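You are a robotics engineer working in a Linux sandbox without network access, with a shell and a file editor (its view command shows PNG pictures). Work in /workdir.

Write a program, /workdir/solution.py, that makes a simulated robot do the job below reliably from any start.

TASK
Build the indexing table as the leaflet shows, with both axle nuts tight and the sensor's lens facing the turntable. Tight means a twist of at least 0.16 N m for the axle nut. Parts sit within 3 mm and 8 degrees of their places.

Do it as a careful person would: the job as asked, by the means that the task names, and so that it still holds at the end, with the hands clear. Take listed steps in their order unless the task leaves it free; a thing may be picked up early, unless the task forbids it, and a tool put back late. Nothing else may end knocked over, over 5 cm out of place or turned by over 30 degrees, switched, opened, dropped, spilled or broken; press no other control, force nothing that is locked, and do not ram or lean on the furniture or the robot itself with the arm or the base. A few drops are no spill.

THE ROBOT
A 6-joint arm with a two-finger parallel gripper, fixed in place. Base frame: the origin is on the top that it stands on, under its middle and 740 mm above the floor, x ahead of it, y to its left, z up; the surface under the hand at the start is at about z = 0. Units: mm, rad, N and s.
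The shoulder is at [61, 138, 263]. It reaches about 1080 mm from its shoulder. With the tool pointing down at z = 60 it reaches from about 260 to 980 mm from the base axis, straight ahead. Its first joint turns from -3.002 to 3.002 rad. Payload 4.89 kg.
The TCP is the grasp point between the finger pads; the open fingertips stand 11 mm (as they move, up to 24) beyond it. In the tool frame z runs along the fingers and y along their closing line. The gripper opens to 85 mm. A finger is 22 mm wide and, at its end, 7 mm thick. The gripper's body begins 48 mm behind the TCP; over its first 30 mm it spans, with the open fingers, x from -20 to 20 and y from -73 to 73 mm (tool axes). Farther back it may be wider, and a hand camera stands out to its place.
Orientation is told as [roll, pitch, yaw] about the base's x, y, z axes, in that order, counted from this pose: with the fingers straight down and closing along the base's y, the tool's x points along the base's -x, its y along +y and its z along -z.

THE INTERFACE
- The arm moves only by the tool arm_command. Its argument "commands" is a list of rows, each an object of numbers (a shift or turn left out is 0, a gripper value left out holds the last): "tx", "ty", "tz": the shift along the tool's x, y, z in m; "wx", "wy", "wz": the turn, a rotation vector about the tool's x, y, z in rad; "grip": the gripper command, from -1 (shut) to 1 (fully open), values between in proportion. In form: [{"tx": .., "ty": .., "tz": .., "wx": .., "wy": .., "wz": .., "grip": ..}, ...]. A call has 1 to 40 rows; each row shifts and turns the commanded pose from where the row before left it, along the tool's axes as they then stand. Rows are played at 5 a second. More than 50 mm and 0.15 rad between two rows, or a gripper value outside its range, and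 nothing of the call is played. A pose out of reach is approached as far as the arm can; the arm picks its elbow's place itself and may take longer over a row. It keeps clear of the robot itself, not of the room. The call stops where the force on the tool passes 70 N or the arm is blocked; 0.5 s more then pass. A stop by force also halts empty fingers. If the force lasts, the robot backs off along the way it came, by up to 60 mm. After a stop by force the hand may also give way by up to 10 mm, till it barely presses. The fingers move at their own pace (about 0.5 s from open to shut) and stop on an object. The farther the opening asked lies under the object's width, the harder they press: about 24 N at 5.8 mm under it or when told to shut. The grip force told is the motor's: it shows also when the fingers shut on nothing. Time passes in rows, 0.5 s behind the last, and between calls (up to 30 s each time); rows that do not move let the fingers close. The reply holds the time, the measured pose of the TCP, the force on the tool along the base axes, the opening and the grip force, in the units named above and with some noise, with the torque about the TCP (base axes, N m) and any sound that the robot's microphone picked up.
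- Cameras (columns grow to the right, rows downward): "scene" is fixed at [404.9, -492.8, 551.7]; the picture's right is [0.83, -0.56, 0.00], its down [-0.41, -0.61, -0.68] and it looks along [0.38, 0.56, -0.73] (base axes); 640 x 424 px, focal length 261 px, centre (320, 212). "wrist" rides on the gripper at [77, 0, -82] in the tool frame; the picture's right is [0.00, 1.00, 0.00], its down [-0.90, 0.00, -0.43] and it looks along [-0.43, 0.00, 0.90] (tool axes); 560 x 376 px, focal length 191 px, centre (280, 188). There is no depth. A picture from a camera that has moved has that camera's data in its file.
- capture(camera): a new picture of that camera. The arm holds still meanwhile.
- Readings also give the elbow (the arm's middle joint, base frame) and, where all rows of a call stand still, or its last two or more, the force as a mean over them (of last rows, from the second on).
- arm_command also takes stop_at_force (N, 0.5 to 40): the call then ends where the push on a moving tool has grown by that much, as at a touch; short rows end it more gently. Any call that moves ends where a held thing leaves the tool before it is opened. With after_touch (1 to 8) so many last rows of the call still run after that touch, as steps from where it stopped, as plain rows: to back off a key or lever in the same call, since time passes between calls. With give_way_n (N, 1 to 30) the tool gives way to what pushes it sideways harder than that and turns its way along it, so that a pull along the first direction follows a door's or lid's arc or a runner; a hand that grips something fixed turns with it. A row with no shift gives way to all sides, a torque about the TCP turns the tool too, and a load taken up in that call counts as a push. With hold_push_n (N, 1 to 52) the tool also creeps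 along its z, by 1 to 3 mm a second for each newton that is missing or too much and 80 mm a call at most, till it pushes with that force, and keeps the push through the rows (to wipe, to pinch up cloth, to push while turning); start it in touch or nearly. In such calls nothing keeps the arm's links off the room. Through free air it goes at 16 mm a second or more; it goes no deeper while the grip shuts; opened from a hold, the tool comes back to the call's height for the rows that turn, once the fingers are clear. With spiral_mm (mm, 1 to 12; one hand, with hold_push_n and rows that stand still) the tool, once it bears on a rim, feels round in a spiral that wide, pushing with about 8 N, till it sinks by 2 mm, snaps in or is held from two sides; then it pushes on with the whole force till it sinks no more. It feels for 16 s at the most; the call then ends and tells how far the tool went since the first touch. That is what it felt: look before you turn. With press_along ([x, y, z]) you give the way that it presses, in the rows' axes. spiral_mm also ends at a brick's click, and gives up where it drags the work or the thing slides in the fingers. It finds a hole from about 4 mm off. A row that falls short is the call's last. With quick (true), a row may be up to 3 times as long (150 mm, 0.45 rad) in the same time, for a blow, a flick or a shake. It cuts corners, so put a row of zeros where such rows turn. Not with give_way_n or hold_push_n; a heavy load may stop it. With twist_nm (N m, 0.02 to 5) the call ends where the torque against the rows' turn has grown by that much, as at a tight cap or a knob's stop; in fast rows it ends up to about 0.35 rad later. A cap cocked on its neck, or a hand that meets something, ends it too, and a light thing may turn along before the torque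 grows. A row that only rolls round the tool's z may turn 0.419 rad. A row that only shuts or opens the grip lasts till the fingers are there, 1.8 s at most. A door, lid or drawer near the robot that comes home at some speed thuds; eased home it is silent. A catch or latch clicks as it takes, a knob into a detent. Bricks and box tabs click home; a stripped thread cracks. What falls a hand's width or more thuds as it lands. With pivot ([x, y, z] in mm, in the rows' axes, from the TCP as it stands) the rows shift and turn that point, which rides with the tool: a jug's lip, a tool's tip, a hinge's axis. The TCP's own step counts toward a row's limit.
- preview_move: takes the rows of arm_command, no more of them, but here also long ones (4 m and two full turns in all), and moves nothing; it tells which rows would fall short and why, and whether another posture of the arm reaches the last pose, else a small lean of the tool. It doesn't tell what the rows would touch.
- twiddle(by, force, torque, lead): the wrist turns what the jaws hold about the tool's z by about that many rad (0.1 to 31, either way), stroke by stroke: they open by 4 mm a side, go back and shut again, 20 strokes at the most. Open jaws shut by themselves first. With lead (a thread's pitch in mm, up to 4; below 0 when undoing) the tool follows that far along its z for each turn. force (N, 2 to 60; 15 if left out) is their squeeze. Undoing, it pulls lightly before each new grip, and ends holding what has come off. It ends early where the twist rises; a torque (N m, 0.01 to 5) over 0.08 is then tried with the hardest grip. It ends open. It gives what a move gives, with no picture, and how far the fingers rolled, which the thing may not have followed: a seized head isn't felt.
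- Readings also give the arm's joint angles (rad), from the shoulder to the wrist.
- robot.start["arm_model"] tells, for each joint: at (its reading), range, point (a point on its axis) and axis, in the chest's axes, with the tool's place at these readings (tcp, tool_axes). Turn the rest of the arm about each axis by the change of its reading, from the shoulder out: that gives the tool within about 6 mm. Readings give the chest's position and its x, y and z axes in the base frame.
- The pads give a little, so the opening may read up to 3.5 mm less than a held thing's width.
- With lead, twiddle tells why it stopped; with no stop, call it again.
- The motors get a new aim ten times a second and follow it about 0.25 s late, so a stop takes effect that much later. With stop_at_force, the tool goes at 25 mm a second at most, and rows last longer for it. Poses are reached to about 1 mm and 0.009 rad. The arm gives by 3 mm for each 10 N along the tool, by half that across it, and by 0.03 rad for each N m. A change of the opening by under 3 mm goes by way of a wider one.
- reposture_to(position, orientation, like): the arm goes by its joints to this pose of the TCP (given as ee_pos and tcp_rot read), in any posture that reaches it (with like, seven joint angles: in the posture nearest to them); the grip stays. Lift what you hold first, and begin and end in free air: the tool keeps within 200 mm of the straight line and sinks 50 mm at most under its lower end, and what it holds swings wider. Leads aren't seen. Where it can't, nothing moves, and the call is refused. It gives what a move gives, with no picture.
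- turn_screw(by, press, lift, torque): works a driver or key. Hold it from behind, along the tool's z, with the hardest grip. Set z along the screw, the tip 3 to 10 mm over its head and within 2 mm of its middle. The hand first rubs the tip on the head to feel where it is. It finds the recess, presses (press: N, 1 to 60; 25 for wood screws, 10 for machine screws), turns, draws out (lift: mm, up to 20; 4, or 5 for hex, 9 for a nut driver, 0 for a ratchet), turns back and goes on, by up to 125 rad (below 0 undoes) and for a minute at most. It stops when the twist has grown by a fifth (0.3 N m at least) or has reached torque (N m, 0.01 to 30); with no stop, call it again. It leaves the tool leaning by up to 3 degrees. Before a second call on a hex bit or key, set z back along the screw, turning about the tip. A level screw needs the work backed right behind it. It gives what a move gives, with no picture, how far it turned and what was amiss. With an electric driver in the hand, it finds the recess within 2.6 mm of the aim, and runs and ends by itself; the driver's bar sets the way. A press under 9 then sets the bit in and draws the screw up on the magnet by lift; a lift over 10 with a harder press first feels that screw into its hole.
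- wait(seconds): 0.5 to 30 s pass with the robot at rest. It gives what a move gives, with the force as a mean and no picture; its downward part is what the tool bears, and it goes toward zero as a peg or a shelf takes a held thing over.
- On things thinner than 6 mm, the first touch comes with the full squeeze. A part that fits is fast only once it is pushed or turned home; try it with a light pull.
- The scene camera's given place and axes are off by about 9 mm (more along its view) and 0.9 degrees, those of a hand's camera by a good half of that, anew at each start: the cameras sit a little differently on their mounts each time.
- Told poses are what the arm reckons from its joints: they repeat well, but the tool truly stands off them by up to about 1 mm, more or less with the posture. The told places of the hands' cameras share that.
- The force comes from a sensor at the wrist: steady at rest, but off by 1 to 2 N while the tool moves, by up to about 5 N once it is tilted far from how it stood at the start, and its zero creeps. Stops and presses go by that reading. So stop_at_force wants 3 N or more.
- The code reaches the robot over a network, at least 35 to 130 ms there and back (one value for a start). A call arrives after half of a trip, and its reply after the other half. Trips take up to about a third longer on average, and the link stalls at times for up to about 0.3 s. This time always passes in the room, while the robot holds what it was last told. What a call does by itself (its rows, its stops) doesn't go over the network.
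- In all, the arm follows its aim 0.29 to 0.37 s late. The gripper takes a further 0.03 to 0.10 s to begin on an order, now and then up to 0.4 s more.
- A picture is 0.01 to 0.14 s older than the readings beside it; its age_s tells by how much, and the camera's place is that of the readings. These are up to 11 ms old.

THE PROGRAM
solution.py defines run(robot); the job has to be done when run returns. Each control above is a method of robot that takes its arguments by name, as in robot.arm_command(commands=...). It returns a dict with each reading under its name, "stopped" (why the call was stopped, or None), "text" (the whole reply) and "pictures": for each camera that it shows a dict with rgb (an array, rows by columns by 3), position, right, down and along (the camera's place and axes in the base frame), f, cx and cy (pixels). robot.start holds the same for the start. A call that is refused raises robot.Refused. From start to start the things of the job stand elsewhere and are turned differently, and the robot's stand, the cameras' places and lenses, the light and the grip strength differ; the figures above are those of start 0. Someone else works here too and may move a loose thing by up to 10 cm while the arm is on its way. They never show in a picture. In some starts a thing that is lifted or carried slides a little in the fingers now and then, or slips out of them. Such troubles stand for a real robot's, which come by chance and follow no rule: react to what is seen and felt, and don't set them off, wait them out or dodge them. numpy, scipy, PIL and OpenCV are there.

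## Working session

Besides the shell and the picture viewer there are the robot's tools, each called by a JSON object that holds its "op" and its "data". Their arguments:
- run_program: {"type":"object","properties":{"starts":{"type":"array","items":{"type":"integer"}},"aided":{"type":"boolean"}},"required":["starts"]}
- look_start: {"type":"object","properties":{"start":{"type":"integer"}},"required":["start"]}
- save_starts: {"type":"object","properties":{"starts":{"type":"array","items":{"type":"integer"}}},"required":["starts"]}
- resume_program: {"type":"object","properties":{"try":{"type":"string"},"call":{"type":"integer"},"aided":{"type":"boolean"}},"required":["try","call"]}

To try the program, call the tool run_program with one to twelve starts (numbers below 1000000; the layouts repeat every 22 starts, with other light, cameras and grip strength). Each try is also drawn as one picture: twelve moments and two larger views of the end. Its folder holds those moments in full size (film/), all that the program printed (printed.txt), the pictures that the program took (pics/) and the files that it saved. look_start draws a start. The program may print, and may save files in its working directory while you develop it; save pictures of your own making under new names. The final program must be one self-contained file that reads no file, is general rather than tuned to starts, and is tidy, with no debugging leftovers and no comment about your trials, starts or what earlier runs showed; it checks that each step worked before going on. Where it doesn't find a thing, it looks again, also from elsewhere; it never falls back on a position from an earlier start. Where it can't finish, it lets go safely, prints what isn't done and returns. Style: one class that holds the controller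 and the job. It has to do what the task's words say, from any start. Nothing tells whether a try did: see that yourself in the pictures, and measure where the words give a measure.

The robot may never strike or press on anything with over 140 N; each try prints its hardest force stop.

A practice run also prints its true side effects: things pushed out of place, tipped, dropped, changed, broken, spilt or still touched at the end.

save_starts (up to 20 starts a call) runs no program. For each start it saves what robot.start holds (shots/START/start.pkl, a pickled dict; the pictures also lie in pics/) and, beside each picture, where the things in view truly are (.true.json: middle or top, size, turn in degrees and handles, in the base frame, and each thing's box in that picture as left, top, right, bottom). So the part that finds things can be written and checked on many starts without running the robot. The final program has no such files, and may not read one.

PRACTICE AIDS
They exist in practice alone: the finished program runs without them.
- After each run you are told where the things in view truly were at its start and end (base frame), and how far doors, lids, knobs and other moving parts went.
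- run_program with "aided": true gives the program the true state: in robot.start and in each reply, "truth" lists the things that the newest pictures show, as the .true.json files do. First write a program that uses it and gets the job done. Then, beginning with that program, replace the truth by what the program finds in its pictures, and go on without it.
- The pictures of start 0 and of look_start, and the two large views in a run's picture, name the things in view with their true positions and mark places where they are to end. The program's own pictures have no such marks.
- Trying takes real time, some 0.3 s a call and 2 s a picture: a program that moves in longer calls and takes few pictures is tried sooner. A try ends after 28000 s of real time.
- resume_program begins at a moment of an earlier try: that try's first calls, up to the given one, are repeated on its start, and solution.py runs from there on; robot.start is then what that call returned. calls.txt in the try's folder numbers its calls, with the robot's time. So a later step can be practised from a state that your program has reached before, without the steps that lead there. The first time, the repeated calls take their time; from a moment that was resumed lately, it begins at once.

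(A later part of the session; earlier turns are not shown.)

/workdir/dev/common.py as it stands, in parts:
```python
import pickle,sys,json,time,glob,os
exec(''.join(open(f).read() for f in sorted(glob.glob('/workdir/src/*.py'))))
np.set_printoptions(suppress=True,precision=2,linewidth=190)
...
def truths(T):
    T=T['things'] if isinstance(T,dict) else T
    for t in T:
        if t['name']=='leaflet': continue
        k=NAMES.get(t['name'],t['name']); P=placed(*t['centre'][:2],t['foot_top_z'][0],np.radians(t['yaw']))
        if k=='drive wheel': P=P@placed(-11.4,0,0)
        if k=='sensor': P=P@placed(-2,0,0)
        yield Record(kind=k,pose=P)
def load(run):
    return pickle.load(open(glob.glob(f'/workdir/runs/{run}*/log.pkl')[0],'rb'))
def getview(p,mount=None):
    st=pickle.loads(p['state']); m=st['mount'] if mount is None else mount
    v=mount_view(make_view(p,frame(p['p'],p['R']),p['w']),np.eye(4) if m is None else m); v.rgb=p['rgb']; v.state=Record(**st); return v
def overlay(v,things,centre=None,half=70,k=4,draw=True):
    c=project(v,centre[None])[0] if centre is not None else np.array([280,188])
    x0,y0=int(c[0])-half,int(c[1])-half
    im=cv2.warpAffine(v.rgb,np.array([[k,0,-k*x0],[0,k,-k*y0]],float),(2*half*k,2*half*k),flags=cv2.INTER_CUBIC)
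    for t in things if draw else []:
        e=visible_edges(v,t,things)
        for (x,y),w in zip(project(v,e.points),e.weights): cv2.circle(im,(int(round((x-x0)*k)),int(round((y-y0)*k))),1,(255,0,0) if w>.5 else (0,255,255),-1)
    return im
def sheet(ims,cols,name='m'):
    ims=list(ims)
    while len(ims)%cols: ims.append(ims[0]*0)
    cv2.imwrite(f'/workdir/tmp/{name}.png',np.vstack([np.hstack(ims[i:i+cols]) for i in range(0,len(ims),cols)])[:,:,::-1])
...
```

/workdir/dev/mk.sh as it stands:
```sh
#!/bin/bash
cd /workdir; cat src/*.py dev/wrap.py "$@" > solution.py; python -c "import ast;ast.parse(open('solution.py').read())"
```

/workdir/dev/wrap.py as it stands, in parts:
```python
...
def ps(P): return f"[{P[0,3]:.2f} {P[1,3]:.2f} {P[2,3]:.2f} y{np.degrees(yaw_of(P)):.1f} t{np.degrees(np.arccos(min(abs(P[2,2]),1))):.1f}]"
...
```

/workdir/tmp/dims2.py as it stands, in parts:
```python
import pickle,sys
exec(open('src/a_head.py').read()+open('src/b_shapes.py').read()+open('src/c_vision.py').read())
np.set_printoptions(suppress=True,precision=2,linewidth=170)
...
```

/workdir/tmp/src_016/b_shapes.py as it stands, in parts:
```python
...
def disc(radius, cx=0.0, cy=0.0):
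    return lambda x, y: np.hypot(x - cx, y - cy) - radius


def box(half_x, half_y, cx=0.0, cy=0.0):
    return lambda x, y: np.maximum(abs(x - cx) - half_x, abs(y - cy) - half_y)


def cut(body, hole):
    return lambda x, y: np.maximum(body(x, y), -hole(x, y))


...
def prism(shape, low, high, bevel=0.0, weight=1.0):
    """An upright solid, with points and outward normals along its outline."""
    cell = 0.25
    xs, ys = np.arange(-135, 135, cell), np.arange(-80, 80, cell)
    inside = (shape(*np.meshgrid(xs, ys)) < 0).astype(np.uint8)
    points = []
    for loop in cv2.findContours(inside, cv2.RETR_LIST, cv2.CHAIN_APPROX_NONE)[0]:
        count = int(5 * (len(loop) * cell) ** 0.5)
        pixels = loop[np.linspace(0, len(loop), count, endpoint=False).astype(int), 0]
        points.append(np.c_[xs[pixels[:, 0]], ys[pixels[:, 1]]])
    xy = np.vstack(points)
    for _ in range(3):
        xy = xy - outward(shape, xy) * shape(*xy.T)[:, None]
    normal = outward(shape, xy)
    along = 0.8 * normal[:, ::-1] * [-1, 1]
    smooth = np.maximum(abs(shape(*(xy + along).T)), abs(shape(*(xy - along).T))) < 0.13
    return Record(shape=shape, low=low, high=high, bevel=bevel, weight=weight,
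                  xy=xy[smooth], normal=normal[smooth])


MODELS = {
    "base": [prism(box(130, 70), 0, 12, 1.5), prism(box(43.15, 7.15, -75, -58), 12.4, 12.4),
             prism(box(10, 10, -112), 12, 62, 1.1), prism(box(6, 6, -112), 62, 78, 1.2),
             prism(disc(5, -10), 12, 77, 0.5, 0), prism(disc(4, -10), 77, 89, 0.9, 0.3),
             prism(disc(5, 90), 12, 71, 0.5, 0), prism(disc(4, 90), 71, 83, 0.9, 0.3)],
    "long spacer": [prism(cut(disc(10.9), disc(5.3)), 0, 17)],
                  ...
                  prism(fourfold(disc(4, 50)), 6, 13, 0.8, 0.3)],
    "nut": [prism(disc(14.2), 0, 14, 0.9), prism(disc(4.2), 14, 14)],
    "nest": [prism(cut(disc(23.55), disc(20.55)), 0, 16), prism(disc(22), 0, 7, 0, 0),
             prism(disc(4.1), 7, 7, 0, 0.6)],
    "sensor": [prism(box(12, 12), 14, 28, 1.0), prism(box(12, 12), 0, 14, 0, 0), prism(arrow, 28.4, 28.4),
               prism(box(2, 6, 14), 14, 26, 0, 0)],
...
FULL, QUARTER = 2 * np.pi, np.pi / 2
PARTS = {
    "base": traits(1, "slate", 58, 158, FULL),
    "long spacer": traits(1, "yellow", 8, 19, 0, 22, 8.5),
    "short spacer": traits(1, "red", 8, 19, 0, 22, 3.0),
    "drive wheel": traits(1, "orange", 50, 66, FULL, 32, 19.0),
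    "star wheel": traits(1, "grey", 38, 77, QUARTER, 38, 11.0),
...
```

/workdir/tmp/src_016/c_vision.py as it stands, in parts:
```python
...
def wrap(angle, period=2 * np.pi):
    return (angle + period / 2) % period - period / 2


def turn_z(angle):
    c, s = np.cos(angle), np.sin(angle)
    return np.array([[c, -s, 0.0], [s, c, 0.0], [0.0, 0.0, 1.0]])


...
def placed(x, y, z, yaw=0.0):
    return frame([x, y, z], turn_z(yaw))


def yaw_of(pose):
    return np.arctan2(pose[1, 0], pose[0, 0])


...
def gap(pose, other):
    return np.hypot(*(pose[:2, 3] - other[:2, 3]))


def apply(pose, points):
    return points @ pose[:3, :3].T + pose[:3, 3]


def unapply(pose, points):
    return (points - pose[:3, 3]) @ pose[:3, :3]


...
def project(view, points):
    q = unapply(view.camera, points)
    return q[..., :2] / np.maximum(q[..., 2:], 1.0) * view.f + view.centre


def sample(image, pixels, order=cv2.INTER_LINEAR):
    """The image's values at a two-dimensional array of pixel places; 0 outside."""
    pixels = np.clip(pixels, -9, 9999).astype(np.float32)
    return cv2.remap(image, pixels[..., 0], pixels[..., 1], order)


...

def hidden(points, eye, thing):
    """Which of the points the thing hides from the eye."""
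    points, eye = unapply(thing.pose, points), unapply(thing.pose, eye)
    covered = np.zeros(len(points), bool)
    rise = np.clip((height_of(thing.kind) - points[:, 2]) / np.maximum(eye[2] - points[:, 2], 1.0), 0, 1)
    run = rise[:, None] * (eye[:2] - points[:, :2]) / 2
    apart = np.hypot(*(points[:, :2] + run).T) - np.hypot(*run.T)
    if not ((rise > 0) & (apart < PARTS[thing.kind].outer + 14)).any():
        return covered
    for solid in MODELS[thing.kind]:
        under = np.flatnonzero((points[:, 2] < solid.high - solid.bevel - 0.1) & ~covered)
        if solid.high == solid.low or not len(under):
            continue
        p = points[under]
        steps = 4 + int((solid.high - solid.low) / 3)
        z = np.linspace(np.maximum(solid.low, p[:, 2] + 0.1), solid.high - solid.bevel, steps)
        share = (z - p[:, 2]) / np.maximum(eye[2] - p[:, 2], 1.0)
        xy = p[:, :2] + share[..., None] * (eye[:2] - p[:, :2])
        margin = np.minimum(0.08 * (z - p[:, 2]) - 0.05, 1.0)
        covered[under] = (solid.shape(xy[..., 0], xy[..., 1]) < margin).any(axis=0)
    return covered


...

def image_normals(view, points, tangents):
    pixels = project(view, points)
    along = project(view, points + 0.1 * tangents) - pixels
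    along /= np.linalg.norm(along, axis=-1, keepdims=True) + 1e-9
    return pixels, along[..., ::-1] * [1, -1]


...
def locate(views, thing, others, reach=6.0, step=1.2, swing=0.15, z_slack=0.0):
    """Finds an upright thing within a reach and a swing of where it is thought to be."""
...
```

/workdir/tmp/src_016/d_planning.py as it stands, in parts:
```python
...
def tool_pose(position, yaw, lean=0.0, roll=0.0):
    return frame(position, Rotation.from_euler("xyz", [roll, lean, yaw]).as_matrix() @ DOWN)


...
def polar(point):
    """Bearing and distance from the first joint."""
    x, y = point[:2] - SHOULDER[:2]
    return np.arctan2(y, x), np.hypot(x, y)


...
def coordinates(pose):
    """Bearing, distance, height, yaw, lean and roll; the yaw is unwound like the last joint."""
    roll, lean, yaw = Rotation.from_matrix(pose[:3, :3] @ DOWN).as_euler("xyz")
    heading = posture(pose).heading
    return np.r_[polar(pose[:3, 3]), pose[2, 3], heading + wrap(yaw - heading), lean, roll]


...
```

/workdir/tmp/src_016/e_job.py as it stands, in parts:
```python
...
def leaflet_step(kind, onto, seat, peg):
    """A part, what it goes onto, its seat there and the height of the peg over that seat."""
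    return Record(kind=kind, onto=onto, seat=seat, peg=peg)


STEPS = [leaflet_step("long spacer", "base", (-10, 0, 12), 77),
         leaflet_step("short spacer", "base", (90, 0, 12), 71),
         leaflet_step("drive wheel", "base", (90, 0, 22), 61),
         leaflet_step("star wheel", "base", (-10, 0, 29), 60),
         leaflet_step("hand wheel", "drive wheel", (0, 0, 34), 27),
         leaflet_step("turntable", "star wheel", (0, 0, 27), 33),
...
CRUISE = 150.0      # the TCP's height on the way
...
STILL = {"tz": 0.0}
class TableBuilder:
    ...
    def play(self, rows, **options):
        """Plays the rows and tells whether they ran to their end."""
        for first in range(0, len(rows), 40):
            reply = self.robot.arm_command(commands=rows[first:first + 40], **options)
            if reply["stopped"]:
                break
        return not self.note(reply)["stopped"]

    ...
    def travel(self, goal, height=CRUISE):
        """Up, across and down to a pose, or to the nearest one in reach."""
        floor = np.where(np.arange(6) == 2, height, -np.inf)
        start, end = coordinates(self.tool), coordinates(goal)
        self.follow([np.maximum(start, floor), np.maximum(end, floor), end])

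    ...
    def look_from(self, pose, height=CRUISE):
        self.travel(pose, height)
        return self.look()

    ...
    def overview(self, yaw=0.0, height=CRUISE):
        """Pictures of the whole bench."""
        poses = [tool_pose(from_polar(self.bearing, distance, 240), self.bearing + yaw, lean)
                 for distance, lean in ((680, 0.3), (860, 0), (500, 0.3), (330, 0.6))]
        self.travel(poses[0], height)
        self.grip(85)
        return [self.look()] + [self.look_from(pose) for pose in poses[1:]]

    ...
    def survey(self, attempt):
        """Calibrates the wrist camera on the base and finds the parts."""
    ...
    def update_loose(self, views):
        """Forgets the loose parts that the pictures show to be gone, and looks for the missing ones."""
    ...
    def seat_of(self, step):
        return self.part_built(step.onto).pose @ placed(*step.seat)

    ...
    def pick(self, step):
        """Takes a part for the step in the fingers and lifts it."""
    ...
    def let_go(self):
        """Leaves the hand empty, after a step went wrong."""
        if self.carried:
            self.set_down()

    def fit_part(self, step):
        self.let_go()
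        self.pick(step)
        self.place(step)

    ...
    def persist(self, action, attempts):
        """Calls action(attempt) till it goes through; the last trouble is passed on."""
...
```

View /workdir/tmp/m.png

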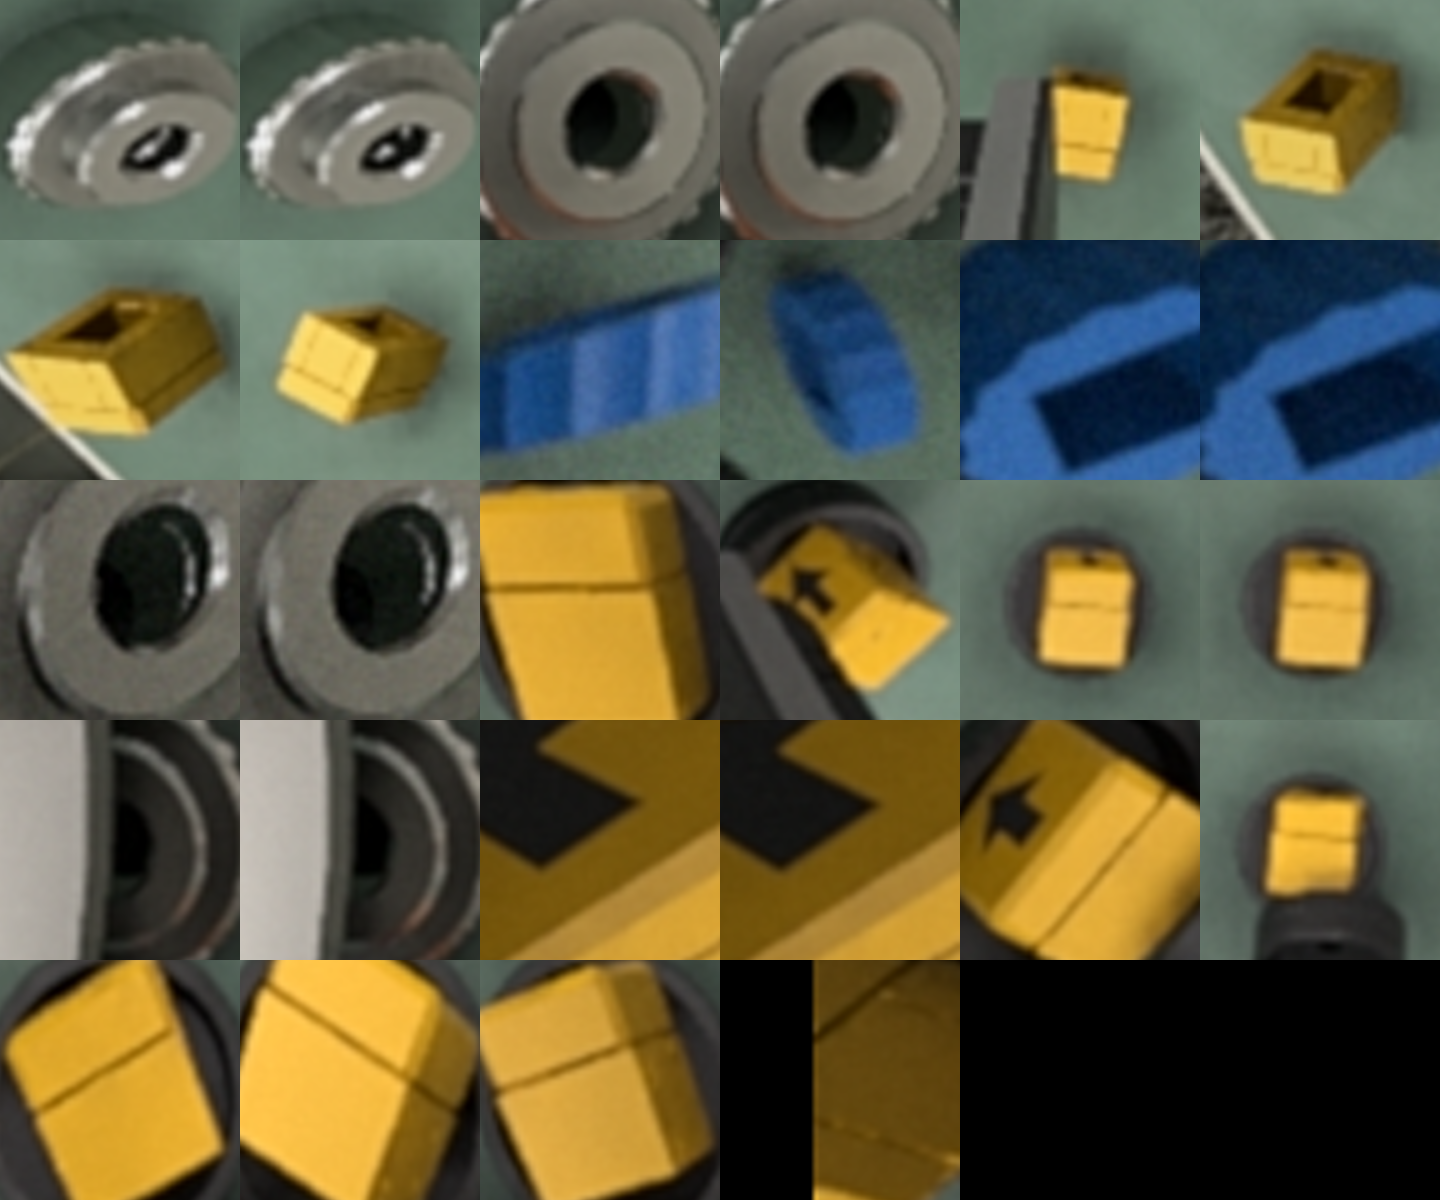

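```bash
cd /workdir && python - <<'E'
import re
def sub(path,a,b):
    s=open(path).read(); assert s.count(a)==1,(a,s.count(a)); open(path,'w').write(s.replace(a,b))
def between(path,a,b,new):
    s=open(path).read(); i=s.index(a); j=s.index(b,i); open(path,'w').write(s[:i]+new+s[j:])
B='src/b_shapes.py'; C='src/c_vision.py'
sub(B,'''    return Record(shape=shape, low=low, high=high, bevel=bevel, weight=weight,
                  xy=xy[smooth], normal=normal[smooth])''','''    rims = np.vstack([np.c_[xy, np.full(len(xy), z)] for z in (low, high)])
    return Record(shape=shape, low=low, high=high, bevel=bevel, weight=weight, rims=rims,
                  xy=xy[smooth], normal=normal[smooth])''')
sub(B,'''[prism(disc(14.2), 0, 14, 0.9), prism(disc(4.2), 14, 14)]''','''[prism(disc(14.2), 4, 14, 0.9), prism(cut(disc(9.5), disc(4.2)), 0, 4), prism(disc(4.2), 14, 14)]''')
sub(B,'''[prism(box(12, 12), 14, 28, 1.0), prism(box(12, 12), 0, 14, 0, 0), prism(arrow, 28.4, 28.4),''','''[prism(box(12, 12), 0, 28, 1.0), prism(box(6.2, 6.2), 0, 0), prism(arrow, 28.4, 28.4),''')
between(C,'def hidden(','def image_normals','''def rims_of(kind):
    return np.vstack([solid.rims for solid in MODELS[kind] if solid.high > solid.low])


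def hidden(points, eye, thing):
    """Which of the points the thing hides from the eye."""
    points = unapply(thing.pose, points)
    rays = unit(unapply(thing.pose, eye) - points)
    nearest = -(points * rays).sum(axis=1)
    chord = np.sqrt(np.maximum((PARTS[thing.kind].outer + 14) ** 2 + nearest ** 2 - (points ** 2).sum(axis=1), 0))
    covered = np.zeros(len(points), bool)
    for solid in MODELS[thing.kind] if chord.any() else []:
        ends = ([[solid.low], [solid.high - solid.bevel]] - points[:, 2]) / (rays[:, 2] + 1e-12)
        enter = np.maximum(ends.min(axis=0), np.maximum(nearest - chord, 0.1))
        leave = np.minimum(ends.max(axis=0), nearest + chord)
        through = np.flatnonzero((leave > enter) & ~covered)
        if len(through):
            run = np.linspace(enter[through], leave[through], 4 + int(np.median((leave - enter)[through]) / 3))
            x, y, _ = np.moveaxis(points[through] + run[..., None] * rays[through], 2, 0)
            covered[through] = (solid.shape(x, y) < np.minimum(0.08 * run - 0.05, 1.0)).any(axis=0)
    return covered


def solid_edges(solid, eye, standing):
    """Rows of point, tangent and weight for the edges that a solid turns to the eye.

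    Rounded edges count little from the near side; so do the foot and the flanks of what is standing.
    """
    ones = np.ones(len(solid.xy))
    tangent = np.c_[-solid.normal[:, 1], solid.normal[:, 0], 0 * ones]
    facing = ((eye[:2] - solid.xy) * solid.normal).sum(axis=1) / np.linalg.norm(eye - [0, 0, solid.high])
    near_trust = 0.1 if solid.bevel else 0.6 if solid.high > solid.low else 1.0
    for z, face_seen in ((solid.high, eye[2] > solid.high), (solid.low, eye[2] < solid.low)):
        if face_seen:
            yield np.c_[solid.xy - solid.bevel * solid.normal, z * ones, tangent, np.where(facing > -0.1, near_trust, 1)]
        else:
            rim = np.c_[solid.xy, z * ones, tangent, (0.1 if standing else 1.0) * ones]
            yield rim[facing * (solid.high - solid.low) > 1.5]
    if solid.high > solid.low and not standing:
        sight = (solid.rims[:, :2] - eye[:2]) @ [1, 1j]
        bearings = np.angle(sight / sight.mean())
        for x, y, _ in solid.rims[[bearings.argmin(), bearings.argmax()]]:
            yield [(x, y, z, 0, 0, 1, 1) for z in np.arange(solid.low + 1.5, solid.high - 1, 1.5)]


def visible_edges(view, thing, others=()):
    """Points, tangents and weights of the edges of a thing that the view can see."""
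    eye, standing = unapply(thing.pose, view.camera[:3, 3]), abs(thing.pose[2, 2]) > 0.8
    rows = np.vstack([np.vstack(list(solid_edges(solid, eye, standing))) * np.r_[np.ones(6), solid.weight]
                      for solid in MODELS[thing.kind] if solid.weight])
    points = apply(thing.pose, rows[:, :3])
    keep = sample(view.clear, project(view, points)[None], cv2.INTER_NEAREST)[0] > 0
    for blocker in [thing] + [other for other in others if other is not thing]:
        if keep.any():
            keep[keep] = ~hidden(points[keep], view.camera[:3, 3], blocker)
    return Record(points=points[keep], tangents=rows[keep, 3:6] @ thing.pose[:3, :3].T,
                  weights=rows[keep, 6])


''')
sub(C,'''def turn_z(angle):''','''def unit(vectors):
    return vectors / (np.linalg.norm(vectors, axis=-1, keepdims=True) + 1e-12)


def turn_z(angle):''')
sub(C,'''    along = project(view, points + 0.1 * tangents) - pixels
    along /= np.linalg.norm(along, axis=-1, keepdims=True) + 1e-9
''','''    along = unit(project(view, points + 0.1 * tangents) - pixels)
''')
E
cat > dev/ed.py <<'E'
A,B,C,D,J=['/workdir/src/'+n+'.py' for n in('a_head','b_shapes','c_vision','d_planning','e_job')]
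def sub(path,a,b):
    s=open(path).read(); assert s.count(a)==1,(a,s.count(a)); open(path,'w').write(s.replace(a,b))
def between(path,a,b,new):
    s=open(path).read(); i=s.index(a); j=s.index(b,i) if b else len(s); open(path,'w').write(s[:i]+new+s[j:])
E
cat > dev/regress.py <<'E'
# compares locate on the pick pictures between an old source dir and src; also full swing
exec(open('/workdir/dev/common.py').read())
O={}; exec(''.join(open(f).read() for f in sorted(glob.glob(sys.argv[1]+'/*.py'))),O)
rows={}; to=tn=tf=0
for r in sys.argv[2:]:
    L=load(r); prev=''
    for i,p in enumerate(L):
        first=p['name'].startswith('look<pick') and not prev.startswith('look<pick'); prev=p['name']
        if not first: continue
        v=getview(p); th=min(v.state.loose,key=lambda t:gap(t.pose,v.tool)); ot=[t for t in v.state.loose+v.state.built if t is not th]
        T=[t for t in truths(p['truth']) if t.kind==th.kind and gap(t.pose,th.pose)<5]
        if not T: continue
        t0=time.time(); a=O['locate']([v],th,ot); t1=time.time(); b=locate([v],th,ot); t2=time.time(); c=locate([v],th,ot,swing=FULL); t3=time.time(); to+=t1-t0; tn+=t2-t1; tf+=t3-t2
        per=PARTS[th.kind].period or 1e-9; dy=lambda P,Q:abs(np.degrees(wrap(yaw_of(P)-yaw_of(Q),per)))
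        rows.setdefault(th.kind,[]).append([a.quality,b.quality,c.quality,gap(a.pose,b.pose),dy(a.pose,b.pose),gap(b.pose,c.pose),dy(b.pose,c.pose),dy(a.pose,T[0].pose),dy(c.pose,T[0].pose)])
for k,x in rows.items():
    x=np.array(x); print(f'{k:13}',len(x),'qmean',x[:,:3].mean(0),'qmin',x[:,:3].min(0),'max',x[:,3:].max(0))
print(to,tn,tf)
E
export OMP_NUM_THREADS=1; (python dev/regress.py tmp/src_016 014_start{5,6,7,8,9,10,11,12} 013_start{1,2} > tmp/a.txt & python dev/regress.py tmp/src_016 016_start{13,14,15,16,17,18,19,20} 013_start{3,4} > tmp/b.txt; wait); cat tmp/a.txt tmp/b.txt
```

```text
long spacer   10 qmean [0.93 0.93 0.93] qmin [0.93 0.93 0.93] max [0.01 0.   0.   0.   0.   0.  ]
short spacer  11 qmean [0.92 0.92 0.92] qmin [0.91 0.91 0.91] max [0.01 0.   0.   0.   0.   0.  ]
drive wheel   11 qmean [0.86 0.86 0.86] qmin [0.82 0.82 0.82] max [0.08 0.15 0.   0.   0.41 0.41]
star wheel    10 qmean [0.89 0.89 0.89] qmin [0.81 0.81 0.81] max [0.   0.02 0.   0.   0.42 0.42]
hand wheel    10 qmean [0.92 0.92 0.92] qmin [0.9 0.9 0.9] max [0.01 0.04 0.   0.   0.59 0.61]
turntable     10 qmean [0.89 0.89 0.89] qmin [0.81 0.81 0.81] max [0.   0.09 0.   0.   1.17 1.17]
nut           20 qmean [0.86 0.86 0.86] qmin [0.73 0.72 0.72] max [0.02 0.   0.   0.   0.   0.  ]
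nest          43 qmean [0.83 0.83 0.83] qmin [0.62 0.62 0.62] max [0.01 0.   0.   0.   0.   0.  ]
sensor        9 qmean [0.81 0.83 0.83] qmin [0.72 0.75 0.75] max [0.03 0.28 0.   0.   1.71 1.42]
3.5084290504455566 3.6098344326019287 13.011522054672241
long spacer   10 qmean [0.93 0.93 0.93] qmin [0.89 0.9  0.9 ] max [0.01 0.   0.   0.   0.   0.  ]
short spacer  10 qmean [0.91 0.92 0.92] qmin [0.91 0.91 0.91] max [0.01 0.   0.   0.   0.   0.  ]
drive wheel   11 qmean [0.86 0.86 0.86] qmin [0.75 0.74 0.74] max [0.01 0.01 0.   0.   0.59 0.58]
star wheel    10 qmean [0.89 0.89 0.89] qmin [0.76 0.76 0.76] max [0.05 0.09 0.   0.   0.44 0.44]
hand wheel    10 qmean [0.93 0.92 0.92] qmin [0.89 0.89 0.89] max [0.03 0.51 0.   0.   0.85 0.83]
turntable     11 qmean [0.88 0.88 0.88] qmin [0.8 0.8 0.8] max [0.   0.01 0.   0.   1.36 1.36]
nut           18 qmean [0.87 0.86 0.86] qmin [0.59 0.59 0.59] max [0.04 0.   0.   0.   0.   0.  ]
nest          36 qmean [0.84 0.84 0.84] qmin [0.66 0.66 0.66] max [0. 0. 0. 0. 0. 0.]
sensor        9 qmean [0.79 0.8  0.79] qmin [0.7  0.72 0.72] max [0.02 0.18 0.05 0.43 0.81 0.98]
3.3178343772888184 3.4200994968414307 12.242110252380371
```

```bash
cd /workdir && cat > dev/x_drop2.py <<'E'
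def DEVMAIN(job):
    seed=int(abs(job.tool[0,3]*10+job.robot.start['pictures']['wrist']['f']*1000))%100000; rng=np.random.default_rng(seed)
    job.survey(0)
    k=rng.choice([0,2,2,3,4,5,6]); print('EXP built',k)
    for step in STEPS[:k]: job.persist(lambda _: job.fit_part(step), 6)
    rest=STEPS[k:]; rest=[rest[0]]+[rest[i] for i in 1+rng.permutation(len(rest)-1)]; nests=0
    for step in rest:
        kind=step.kind; nests+=kind=='nest'
        if kind=='nest' and nests>2: continue
        step=leaflet_step(kind,'base',(rng.uniform(-110,90),0,60),10)
        if not any(t.kind==kind for t in job.loose): continue
        try:
            job.pick(step)
            big=PARTS[kind].outer>50
            spot=job.seat_of(step)[:3,3]+turn_z(job.bearing+rng.uniform(-3.3,.2))[:,0]*rng.uniform(40 if big else 0,130 if big else 190)
            lean=0 if big or rng.random()<.4 else rng.uniform(.5,1)
            c=coordinates(job.tool); P=tool_pose([*spot[:2],CRUISE+10],polar(spot)[0]+(0 if lean else c[3]-c[0]),lean or c[4],c[5])
            way=unit((job.seat_of(step)[:3,3]-spot)*[1,1,0]); run=60 if big else rng.choice([10,60])
            job.travel(placed(*-way*run)@P,200)
        except RuntimeError as e: print('EXP fail',e); job.let_go(); continue
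        job.carried=None
        rows=job.rows([placed(*way*run)@job.aim],42); rows[0]['grip']=(job.opening+6)/42.5-1
        job.play(rows+[STILL]*8)
        views=job.overview(0,200); T=[]
        for p in job.robot.log[-4:]: T+=[t for t in truths(p['truth']) if t.kind==kind and all(gap(t.pose,o.pose)>6 for o in job.loose+getattr(job,'gone',[]) if o.kind==kind)]
        if not T: print('EXP',kind,'vanished'); continue
        t=min(T,key=lambda t:gap(t.pose,P)); spot=t.pose[:3,3]+rng.normal(0,8,3); n=len(job.robot.log)
        try:
            h=110+PARTS[kind].outer+(20 if big else 0)
            close=[job.look_from(tool_pose([*spot[:2],h],polar(spot)[0]+yaw),h if i else 200) for i,yaw in enumerate((-2.4,-.8,.8,2.4))]
        except RuntimeError as e: print('EXP fail',e); continue
        print('EXP CASE',n,kind,t.tilt,ps(t.pose))
        m=len(job.loose); job.update_loose(views+close)
        if not any(gap(t.pose,o.pose)<6 and o.kind==kind for o in job.loose): job.gone=getattr(job,'gone',[])+[t]
        else: job.gone=getattr(job,'gone',[])
E
dev/mk.sh dev/x_drop2.py
```

```text
(no output)
```

{"op": "run_program", "data": {"starts": [0,1,3,4,6,7,13,15,18,19], "aided": true}}

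```text
start 0: the program ran to its end; ended at 588 s after 315 calls; force stops 0; side effects: ix knob on the floor; ix nut1 on the floor; picture: runs/017_start0/film.png
truly, at the start (base frame, mm): indexer base middle [495.0, 74.0, 45.0], turned 1.0 degrees; short spacer middle [752.0, 1.0, 5.0], turned 55.0 degrees; long spacer middle [654.0, -58.0, 9.0], turned 27.0 degrees; drive wheel middle [802.0, 101.0, 24.0], turned -4.0 degrees; star wheel middle [207.0, -80.0, 23.0], turned 26.0 degrees; turntable middle [234.0, 122.0, 10.0], turned 17.0 degrees; hand wheel middle [896.0, -47.0, 7.0], turned 68.0 degrees; workpiece nest middle [448.0, -105.0, 8.0], turned -10.0 degrees; workpiece nest middle [333.0, -53.0, 8.0], turned -176.0 degrees; workpiece nest middle [752.0, -103.0, 8.0], turned -170.0 degrees; workpiece nest middle [526.0, -99.0, 8.0], turned -159.0 degrees; optical sensor middle [364.0, 198.0, 14.0], turned -31.0 degrees; axle nut middle [641.0, -152.0, 7.0], turned 38.0 degrees; axle nut middle [686.0, 14.0, 7.0], turned -105.0 degrees; leaflet middle [432.0, 352.0, 133.0], turned -1.0 degrees
truly, at the end (base frame, mm): indexer base middle [495.0, 74.0, 45.0], turned 1.0 degrees; short spacer middle [586.0, 75.0, 17.0], turned 55.0 degrees; long spacer middle [486.0, 74.0, 21.0], turned 42.0 degrees; drive wheel middle [546.0, 9.0, 37.0], turned -5.0 degrees; star wheel middle [521.0, -59.0, 38.0], turned 68.0 degrees; turntable middle [527.0, -120.0, 45.0], turned -15.0 degrees; workpiece nest middle [448.0, -116.0, 8.0], turned -9.0 degrees; workpiece nest middle [403.0, -45.0, 8.0], turned -166.0 degrees; workpiece nest middle [752.0, -103.0, 8.0], turned -170.0 degrees; workpiece nest middle [589.0, -85.0, 8.0], turned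 -157.0 degrees; optical sensor middle [443.0, -28.0, 12.0], turned -179.0 degrees; axle nut middle [641.0, -152.0, 7.0], turned 38.0 degrees; leaflet middle [432.0, 352.0, 133.0], turned -1.0 degrees

start 1: the program ran to its end; ended at 467 s after 268 calls; force stops 0; side effects: none; picture: runs/017_start1/film.png
truly, at the start (base frame, mm): indexer base middle [105.0, 480.0, 45.0], turned 90.0 degrees; short spacer middle [207.0, 844.0, 5.0], turned 128.0 degrees; long spacer middle [249.0, 667.0, 9.0], turned 26.0 degrees; drive wheel middle [11.0, 744.0, 24.0], turned 132.0 degrees; star wheel middle [268.0, 208.0, 23.0], turned 96.0 degrees; turntable middle [23.0, 233.0, 10.0], turned 108.0 degrees; hand wheel middle [287.0, 868.0, 7.0], turned -18.0 degrees; workpiece nest middle [298.0, 503.0, 8.0], turned 95.0 degrees; workpiece nest middle [-44.0, 457.0, 8.0], turned 13.0 degrees; workpiece nest middle [320.0, 599.0, 8.0], turned -73.0 degrees; workpiece nest middle [109.0, 881.0, 8.0], turned -168.0 degrees; optical sensor middle [208.0, 615.0, 14.0], turned -115.0 degrees; axle nut middle [157.0, 789.0, 7.0], turned 112.0 degrees; axle nut middle [154.0, 680.0, 7.0], turned -72.0 degrees; leaflet middle [-203.0, 461.0, 133.0], turned 86.0 degrees
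truly, at the end (base frame, mm): indexer base middle [105.0, 480.0, 45.0], turned 90.0 degrees; drive wheel middle [105.0, 582.0, 46.0], turned 90.0 degrees; star wheel middle [105.0, 470.0, 52.0], turned 180.0 degrees; turntable middle [23.0, 233.0, 10.0], turned 106.0 degrees; hand wheel middle [105.0, 570.0, 63.0], turned 0.0 degrees; workpiece nest middle [145.0, 732.0, 8.0], turned 123.0 degrees; workpiece nest middle [201.0, 307.0, 8.0], turned -25.0 degrees; workpiece nest middle [320.0, 599.0, 8.0], turned -73.0 degrees; workpiece nest middle [109.0, 881.0, 8.0], turned -168.0 degrees; optical sensor middle [283.0, 632.0, 12.0], turned -26.0 degrees; axle nut middle [207.0, 410.0, 7.0], turned 25.0 degrees; axle nut middle [107.0, 408.0, 19.0], turned 66.0 degrees

start 3: the program ran to its end; ended at 532 s after 291 calls; force stops 0; side effects: none; picture: runs/017_start3/film.png
truly, at the start (base frame, mm): indexer base middle [192.0, 489.0, 45.0], turned 91.0 degrees; short spacer middle [301.0, 318.0, 5.0], turned -163.0 degrees; long spacer middle [359.0, 631.0, 9.0], turned 41.0 degrees; drive wheel middle [73.0, 755.0, 24.0], turned 96.0 degrees; star wheel middle [359.0, 189.0, 23.0], turned 108.0 degrees; turntable middle [141.0, 235.0, 10.0], turned 106.0 degrees; hand wheel middle [190.0, 903.0, 7.0], turned -73.0 degrees; workpiece nest middle [367.0, 457.0, 8.0], turned -110.0 degrees; workpiece nest middle [310.0, 718.0, 8.0], turned 12.0 degrees; workpiece nest middle [187.0, 701.0, 8.0], turned 158.0 degrees; workpiece nest middle [376.0, 309.0, 8.0], turned 172.0 degrees; optical sensor middle [60.0, 550.0, 14.0], turned 112.0 degrees; axle nut middle [331.0, 919.0, 7.0], turned -78.0 degrees; axle nut middle [443.0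, 786.0, 7.0], turned 99.0 degrees; leaflet middle [-108.0, 383.0, 133.0], turned 93.0 degrees
truly, at the end (base frame, mm): indexer base middle [192.0, 489.0, 45.0], turned 91.0 degrees; short spacer middle [191.0, 579.0, 17.0], turned -132.0 degrees; long spacer middle [193.0, 479.0, 21.0], turned 42.0 degrees; drive wheel middle [354.0, 404.0, 32.0], turned 57.0 degrees; star wheel middle [377.0, 504.0, 41.0], turned 146.0 degrees; turntable middle [284.0, 333.0, 29.0], turned 102.0 degrees; hand wheel middle [249.0, 546.0, 19.0], turned 119.0 degrees; workpiece nest middle [370.0, 461.0, 8.0], turned -110.0 degrees; workpiece nest middle [333.0, 576.0, 12.0], turned 38.0 degrees; workpiece nest middle [333.0, 431.0, 37.0], turned 118.0 degrees; workpiece nest middle [376.0, 309.0, 8.0], turned 172.0 degrees; optical sensor middle [396.0, 687.0, 14.0], turned 117.0 degrees; axle nut middle [180.0, 349.0, 14.0], turned 159.0 degrees; leaflet middle [-108.0, 383.0, 133.0], turned 93.0 degrees

start 4: the program ran to its end; ended at 486 s after 267 calls; force stops 0; side effects: ix nut1 on the floor; picture: runs/017_start4/film.png
truly, at the start (base frame, mm): indexer base middle [218.0, 498.0, 45.0], turned 87.0 degrees; short spacer middle [416.0, 687.0, 5.0], turned -168.0 degrees; long spacer middle [249.0, 668.0, 9.0], turned -32.0 degrees; drive wheel middle [119.0, 835.0, 24.0], turned 16.0 degrees; star wheel middle [335.0, 219.0, 23.0], turned 101.0 degrees; turntable middle [129.0, 226.0, 10.0], turned 111.0 degrees; hand wheel middle [326.0, 775.0, 7.0], turned -142.0 degrees; workpiece nest middle [402.0, 447.0, 8.0], turned -99.0 degrees; workpiece nest middle [351.0, 542.0, 8.0], turned -168.0 degrees; workpiece nest middle [101.0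, 687.0, 8.0], turned -179.0 degrees; workpiece nest middle [431.0, 527.0, 8.0], turned -141.0 degrees; optical sensor middle [65.0, 445.0, 14.0], turned -86.0 degrees; axle nut middle [289.0, 892.0, 7.0], turned -8.0 degrees; axle nut middle [339.0, 611.0, 7.0], turned 40.0 degrees
truly, at the end (base frame, mm): indexer base middle [218.0, 498.0, 45.0], turned 87.0 degrees; drive wheel middle [222.0, 599.0, 46.0], turned 88.0 degrees; star wheel middle [217.0, 488.0, 52.0], turned 177.0 degrees; turntable middle [217.0, 488.0, 66.0], turned 88.0 degrees; hand wheel middle [222.0, 588.0, 63.0], turned -92.0 degrees; workpiece nest middle [341.0, 534.0, 8.0], turned 175.0 degrees; workpiece nest middle [267.0, 486.0, 70.0], turned -157.0 degrees; workpiece nest middle [101.0, 687.0, 8.0], turned -179.0 degrees; workpiece nest middle [431.0, 527.0, 8.0], turned -141.0 degrees; optical sensor middle [316.0, 413.0, 14.0], turned 3.0 degrees; axle nut middle [347.0, 373.0, 7.0], turned 163.0 degrees; leaflet middle [-80.0, 503.0, 133.0], turned 90.0 degrees

start 6: the program ran to its end; ended at 465 s after 265 calls; force stops 0; side effects: ix nut0 on the floor; picture: runs/017_start6/film.png
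truly, at the start (base frame, mm): indexer base middle [89.0, 480.0, 45.0], turned 90.0 degrees; short spacer middle [-64.0, 586.0, 5.0], turned -5.0 degrees; long spacer middle [276.0, 788.0, 9.0], turned -179.0 degrees; drive wheel middle [66.0, 699.0, 24.0], turned 6.0 degrees; star wheel middle [242.0, 183.0, 23.0], turned 129.0 degrees; turntable middle [8.0, 198.0, 10.0], turned 92.0 degrees; hand wheel middle [220.0, 824.0, 7.0], turned -44.0 degrees; workpiece nest middle [239.0, 359.0, 8.0], turned 126.0 degrees; workpiece nest middle [302.0, 474.0, 8.0], turned 56.0 degrees; workpiece nest middle [275.0, 650.0, 8.0], turned -155.0 degrees; workpiece nest middle [286.0, 571.0, 8.0], turned -111.0 degrees; optical sensor middle [-43.0, 447.0, 14.0], turned 141.0 degrees; axle nut middle [183.0, 703.0, 7.0], turned -44.0 degrees; axle nut middle [-38.0, 703.0, 7.0], turned 5.0 degrees; leaflet middle [-202.0, 481.0, 133.0], turned 91.0 degrees
truly, at the end (base frame, mm): indexer base middle [89.0, 480.0, 45.0], turned 90.0 degrees; drive wheel middle [89.0, 581.0, 46.0], turned 89.0 degrees; star wheel middle [89.0, 470.0, 52.0], turned -180.0 degrees; turntable middle [201.0, 511.0, 31.0], turned 72.0 degrees; hand wheel middle [89.0, 570.0, 63.0], turned -1.0 degrees; workpiece nest middle [242.0, 336.0, 8.0], turned 147.0 degrees; workpiece nest middle [302.0, 474.0, 8.0], turned 56.0 degrees; workpiece nest middle [275.0, 650.0, 8.0], turned -155.0 degrees; workpiece nest middle [15.0, 700.0, 8.0], turned 87.0 degrees; optical sensor middle [-49.0, 545.0, 14.0], turned 138.0 degrees; axle nut middle [247.0, 329.0, 16.0], turned 95.0 degrees

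start 7: the program ran to its end; ended at 562 s after 302 calls; force stops 0; side effects: none; picture: runs/017_start7/film.png
truly, at the start (base frame, mm): indexer base middle [480.0, 95.0, 45.0], turned 0.0 degrees; short spacer middle [769.0, -28.0, 5.0], turned -129.0 degrees; long spacer middle [677.0, 237.0, 9.0], turned 50.0 degrees; drive wheel middle [815.0, 110.0, 24.0], turned -30.0 degrees; star wheel middle [218.0, -37.0, 23.0], turned -11.0 degrees; turntable middle [230.0, 160.0, 10.0], turned 25.0 degrees; hand wheel middle [762.0, -92.0, 7.0], turned -38.0 degrees; workpiece nest middle [590.0, -33.0, 8.0], turned -167.0 degrees; workpiece nest middle [425.0, -56.0, 8.0], turned 64.0 degrees; workpiece nest middle [506.0, -42.0, 8.0], turned 4.0 degrees; workpiece nest middle [517.0, -117.0, 8.0], turned -36.0 degrees; optical sensor middle [662.0, 144.0, 14.0], turned -154.0 degrees; axle nut middle [825.0, -11.0, 7.0], turned -12.0 degrees; axle nut middle [664.0, -17.0, 7.0], turned 6.0 degrees
truly, at the end (base frame, mm): indexer base middle [480.0, 95.0, 45.0], turned 0.0 degrees; short spacer middle [404.0, 34.0, 17.0], turned -108.0 degrees; long spacer middle [394.0, -57.0, 9.0], turned 25.0 degrees; drive wheel middle [441.0, -35.0, 31.0], turned -36.0 degrees; star wheel middle [547.0, 9.0, 33.0], turned 42.0 degrees; turntable middle [301.0, 62.0, 48.0], turned -3.0 degrees; hand wheel middle [813.0, -109.0, 7.0], turned -42.0 degrees; workpiece nest middle [602.0, -56.0, 8.0], turned -167.0 degrees; workpiece nest middle [494.0, 60.0, 20.0], turned 78.0 degrees; workpiece nest middle [405.0, 76.0, 20.0], turned 10.0 degrees; workpiece nest middle [517.0, -120.0, 8.0], turned -35.0 degrees; optical sensor middle [280.0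, -34.0, 14.0], turned -126.0 degrees; axle nut middle [513.0, 101.0, 19.0], turned -6.0 degrees; leaflet middle [553.0, 395.0, 133.0], turned 3.0 degrees

start 13: the program ran to its end; ended at 399 s after 207 calls; force stops 0; side effects: none; picture: runs/017_start13/film.png
truly, at the start (base frame, mm): indexer base middle [480.0, 45.0, 45.0], turned 0.0 degrees; short spacer middle [828.0, -8.0, 5.0], turned 51.0 degrees; long spacer middle [742.0, -110.0, 9.0], turned 37.0 degrees; drive wheel middle [814.0, 109.0, 24.0], turned 26.0 degrees; star wheel middle [205.0, -87.0, 23.0], turned 17.0 degrees; turntable middle [219.0, 108.0, 10.0], turned 21.0 degrees; hand wheel middle [889.0, -123.0, 7.0], turned -29.0 degrees; workpiece nest middle [441.0, -92.0, 8.0], turned 69.0 degrees; workpiece nest middle [361.0, -165.0, 8.0], turned 150.0 degrees; workpiece nest middle [673.0, 34.0, 8.0], turned -79.0 degrees; workpiece nest middle [548.0, -160.0, 8.0], turned 69.0 degrees; optical sensor middle [463.0, 158.0, 14.0], turned 21.0 degrees; axle nut middle [642.0, -69.0, 7.0], turned -109.0 degrees; axle nut middle [586.0, -76.0, 7.0], turned 58.0 degrees
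truly, at the end (base frame, mm): indexer base middle [480.0, 45.0, 45.0], turned 0.0 degrees; long spacer middle [470.0, 45.0, 21.0], turned 51.0 degrees; drive wheel middle [564.0, -27.0, 35.0], turned 18.0 degrees; star wheel middle [205.0, -87.0, 23.0], turned 17.0 degrees; turntable middle [219.0, 108.0, 10.0], turned 21.0 degrees; hand wheel middle [391.0, 87.0, 19.0], turned -10.0 degrees; workpiece nest middle [369.0, 165.0, 8.0], turned 95.0 degrees; workpiece nest middle [361.0, -165.0, 8.0], turned 150.0 degrees; workpiece nest middle [673.0, 34.0, 8.0], turned -79.0 degrees; workpiece nest middle [548.0, -160.0, 8.0], turned 69.0 degrees; optical sensor middle [284.0, -91.0, 12.0], turned 49.0 degrees; axle nut middle [147.0, 55.0, 10.0], turned -67.0 degrees; axle nut middle [586.0, -76.0, 7.0], turned 58.0 degrees; leaflet middle [492.0, 355.0, 133.0], turned -2.0 degrees

start 15: the program ran to its end; ended at 548 s after 299 calls; force stops 0; side effects: ix table was dropped, not set down; ix star was dropped, not set down; ix nut1 was dropped, not set down; picture: runs/017_start15/film.png
truly, at the start (base frame, mm): indexer base middle [200.0, 482.0, 45.0], turned 88.0 degrees; short spacer middle [320.0, 612.0, 5.0], turned 177.0 degrees; long spacer middle [408.0, 687.0, 9.0], turned -91.0 degrees; drive wheel middle [88.0, 737.0, 24.0], turned -81.0 degrees; star wheel middle [325.0, 227.0, 23.0], turned 93.0 degrees; turntable middle [134.0, 208.0, 10.0], turned 108.0 degrees; hand wheel middle [222.0, 912.0, 7.0], turned 154.0 degrees; workpiece nest middle [381.0, 548.0, 8.0], turned -116.0 degrees; workpiece nest middle [384.0, 409.0, 8.0], turned 99.0 degrees; workpiece nest middle [329.0, 680.0, 8.0], turned 8.0 degrees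; workpiece nest middle [435.0, 327.0, 8.0], turned 107.0 degrees; optical sensor middle [30.0, 384.0, 14.0], turned 161.0 degrees; axle nut middle [270.0, 835.0, 7.0], turned 114.0 degrees; axle nut middle [338.0, 792.0, 7.0], turned 19.0 degrees; leaflet middle [-111.0, 549.0, 133.0], turned 88.0 degrees
truly, at the end (base frame, mm): indexer base middle [200.0, 482.0, 45.0], turned 88.0 degrees; short spacer middle [203.0, 572.0, 17.0], turned -171.0 degrees; long spacer middle [200.0, 472.0, 21.0], turned -93.0 degrees; drive wheel middle [265.0, 519.0, 36.0], turned -93.0 degrees; star wheel middle [259.0, 712.0, 40.0], turned 132.0 degrees; turntable middle [221.0, 665.0, 17.0], turned 118.0 degrees; hand wheel middle [273.0, 907.0, 7.0], turned 151.0 degrees; workpiece nest middle [238.0, 243.0, 8.0], turned -21.0 degrees; workpiece nest middle [259.0, 801.0, 8.0], turned 137.0 degrees; workpiece nest middle [329.0, 680.0, 8.0], turned 8.0 degrees; workpiece nest middle [435.0, 327.0, 8.0], turned 107.0 degrees; optical sensor middle [297.0, 554.0, 42.0], turned 126.0 degrees; axle nut middle [271.0, 837.0, 7.0], turned 112.0 degrees; axle nut middle [247.0, 406.0, 19.0], turned 22.0 degrees; leaflet middle [-111.0, 549.0, 133.0], turned 88.0 degrees

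start 18: the program ran to its end; ended at 536 s after 284 calls; force stops 0; side effects: none; picture: runs/017_start18/film.png
truly, at the start (base frame, mm): indexer base middle [520.0, 82.0, 45.0], turned 5.0 degrees; short spacer middle [451.0, 232.0, 5.0], turned -50.0 degrees; long spacer middle [781.0, -43.0, 9.0], turned -94.0 degrees; drive wheel middle [832.0, 98.0, 24.0], turned -14.0 degrees; star wheel middle [250.0, -68.0, 23.0], turned 10.0 degrees; turntable middle [233.0, 162.0, 10.0], turned 23.0 degrees; hand wheel middle [721.0, -111.0, 7.0], turned 16.0 degrees; workpiece nest middle [380.0, -91.0, 8.0], turned 160.0 degrees; workpiece nest middle [632.0, -44.0, 8.0], turned -163.0 degrees; workpiece nest middle [533.0, -62.0, 8.0], turned 162.0 degrees; workpiece nest middle [621.0, -119.0, 8.0], turned -95.0 degrees; optical sensor middle [588.0, 238.0, 14.0], turned 38.0 degrees; axle nut middle [836.0, -52.0, 7.0], turned 79.0 degrees; axle nut middle [705.0, -11.0, 7.0], turned -60.0 degrees; leaflet middle [509.0, 389.0, 133.0], turned 4.0 degrees
truly, at the end (base frame, mm): indexer base middle [520.0, 82.0, 45.0], turned 5.0 degrees; short spacer middle [610.0, 91.0, 17.0], turned -60.0 degrees; long spacer middle [510.0, 82.0, 21.0], turned -89.0 degrees; drive wheel middle [609.0, -3.0, 35.0], turned -24.0 degrees; star wheel middle [509.0, -48.0, 30.0], turned 25.0 degrees; turntable middle [677.0, 4.0, 40.0], turned -3.0 degrees; hand wheel middle [453.0, -68.0, 15.0], turned 32.0 degrees; workpiece nest middle [574.0, 81.0, 20.0], turned 177.0 degrees; workpiece nest middle [631.0, -51.0, 8.0], turned -165.0 degrees; workpiece nest middle [533.0, 49.0, 20.0], turned -140.0 degrees; workpiece nest middle [621.0, -119.0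, 8.0], turned -95.0 degrees; optical sensor middle [455.0, -141.0, 12.0], turned -49.0 degrees; axle nut middle [836.0, -52.0, 7.0], turned 79.0 degrees; axle nut middle [211.0, -9.0, 7.0], turned 13.0 degrees

start 19: the program ran to its end; ended at 530 s after 283 calls; force stops 0; side effects: none; picture: runs/017_start19/film.png
truly, at the start (base frame, mm): indexer base middle [110.0, 488.0, 45.0], turned -86.0 degrees; short spacer middle [384.0, 859.0, 5.0], turned 176.0 degrees; long spacer middle [422.0, 741.0, 9.0], turned -23.0 degrees; drive wheel middle [166.0, 741.0, 24.0], turned 128.0 degrees; star wheel middle [311.0, 176.0, 23.0], turned 95.0 degrees; turntable middle [148.0, 184.0, 10.0], turned 94.0 degrees; hand wheel middle [396.0, 802.0, 7.0], turned -73.0 degrees; workpiece nest middle [435.0, 405.0, 8.0], turned 2.0 degrees; workpiece nest middle [308.0, 538.0, 8.0], turned 95.0 degrees; workpiece nest middle [322.0, 346.0, 8.0], turned -23.0 degrees; workpiece nest middle [396.0, 676.0, 8.0], turned -60.0 degrees; optical sensor middle [344.0, 453.0, 14.0], turned 131.0 degrees; axle nut middle [286.0, 854.0, 7.0], turned 160.0 degrees; axle nut middle [327.0, 611.0, 7.0], turned 48.0 degrees
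truly, at the end (base frame, mm): indexer base middle [110.0, 488.0, 45.0], turned -86.0 degrees; drive wheel middle [117.0, 387.0, 45.0], turned -85.0 degrees; star wheel middle [109.0, 498.0, 52.0], turned -176.0 degrees; turntable middle [110.0, 498.0, 66.0], turned 94.0 degrees; hand wheel middle [116.0, 398.0, 63.0], turned -85.0 degrees; workpiece nest middle [437.0, 404.0, 8.0], turned 2.0 degrees; workpiece nest middle [209.0, 518.0, 8.0], turned 107.0 degrees; workpiece nest middle [322.0, 346.0, 8.0], turned -23.0 degrees; workpiece nest middle [396.0, 676.0, 8.0], turned -60.0 degrees; optical sensor middle [370.0, 479.0, 14.0], turned -47.0 degrees; axle nut middle [114.0, 341.0, 38.0], turned 170.0 degrees; axle nut middle [135.0, 557.0, 69.0], turned 66.0 degrees; leaflet middle [-114.0, 446.0, 133.0], turned 88.0 degrees
```

```bash
cd /workdir && grep -h 'EXP\|Traceback' runs/017*/printed.txt | sed 's/EXP //; s/\.00//g; s/ t0.0//' | cut -c1-60 | paste - - - | column -t -s$'\t' | cut -c1-190
cat > dev/cases.py <<'E'
exec(open('/workdir/dev/common.py').read())
import re
def cases(pattern='017*'):
    for d in sorted(glob.glob(f'/workdir/runs/{pattern}')):
        L=None
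        for l in open(d+'/printed.txt'):
            m=re.match(r'EXP CASE (\d+) (.*) (\S+) \[(\S+) (\S+) (\S+) y(\S+)',l)
            if m:
                L=L or pickle.load(open(d+'/log.pkl','rb')); n=int(m[1])
                yield Record(name=d.split('_start')[1]+'/'+m[1],kind=m[2],tilt=float(m[3]) if m[3]!='None' else 0,at=np.array([float(x) for x in m.groups()[3:6]]),yaw=float(m[7]),over=L[n-4:n],close=L[n:n+4])
E
cat > tmp/t2.py <<'E'
exec(open('/workdir/dev/cases.py').read())
C=list(cases()); pickle.dump(C,open('/workdir/tmp/cases.pkl','wb')); print(len(C))
ims=[]
for i,c in enumerate(C):
    v=getview(c.close[1]); big=PARTS[c.kind].outer>50
    im=overlay(v,[],c.at+[0,0,10],80 if big else 40,1 if big else 2,False); cv2.putText(im,f'{i} {c.kind[:7]} {c.tilt:.0f}',(2,12),0,.45,(255,255,0),1); ims.append(im)
sheet(ims,10)
E
python tmp/t2.py
```

```text
65bash: column: command not found
```

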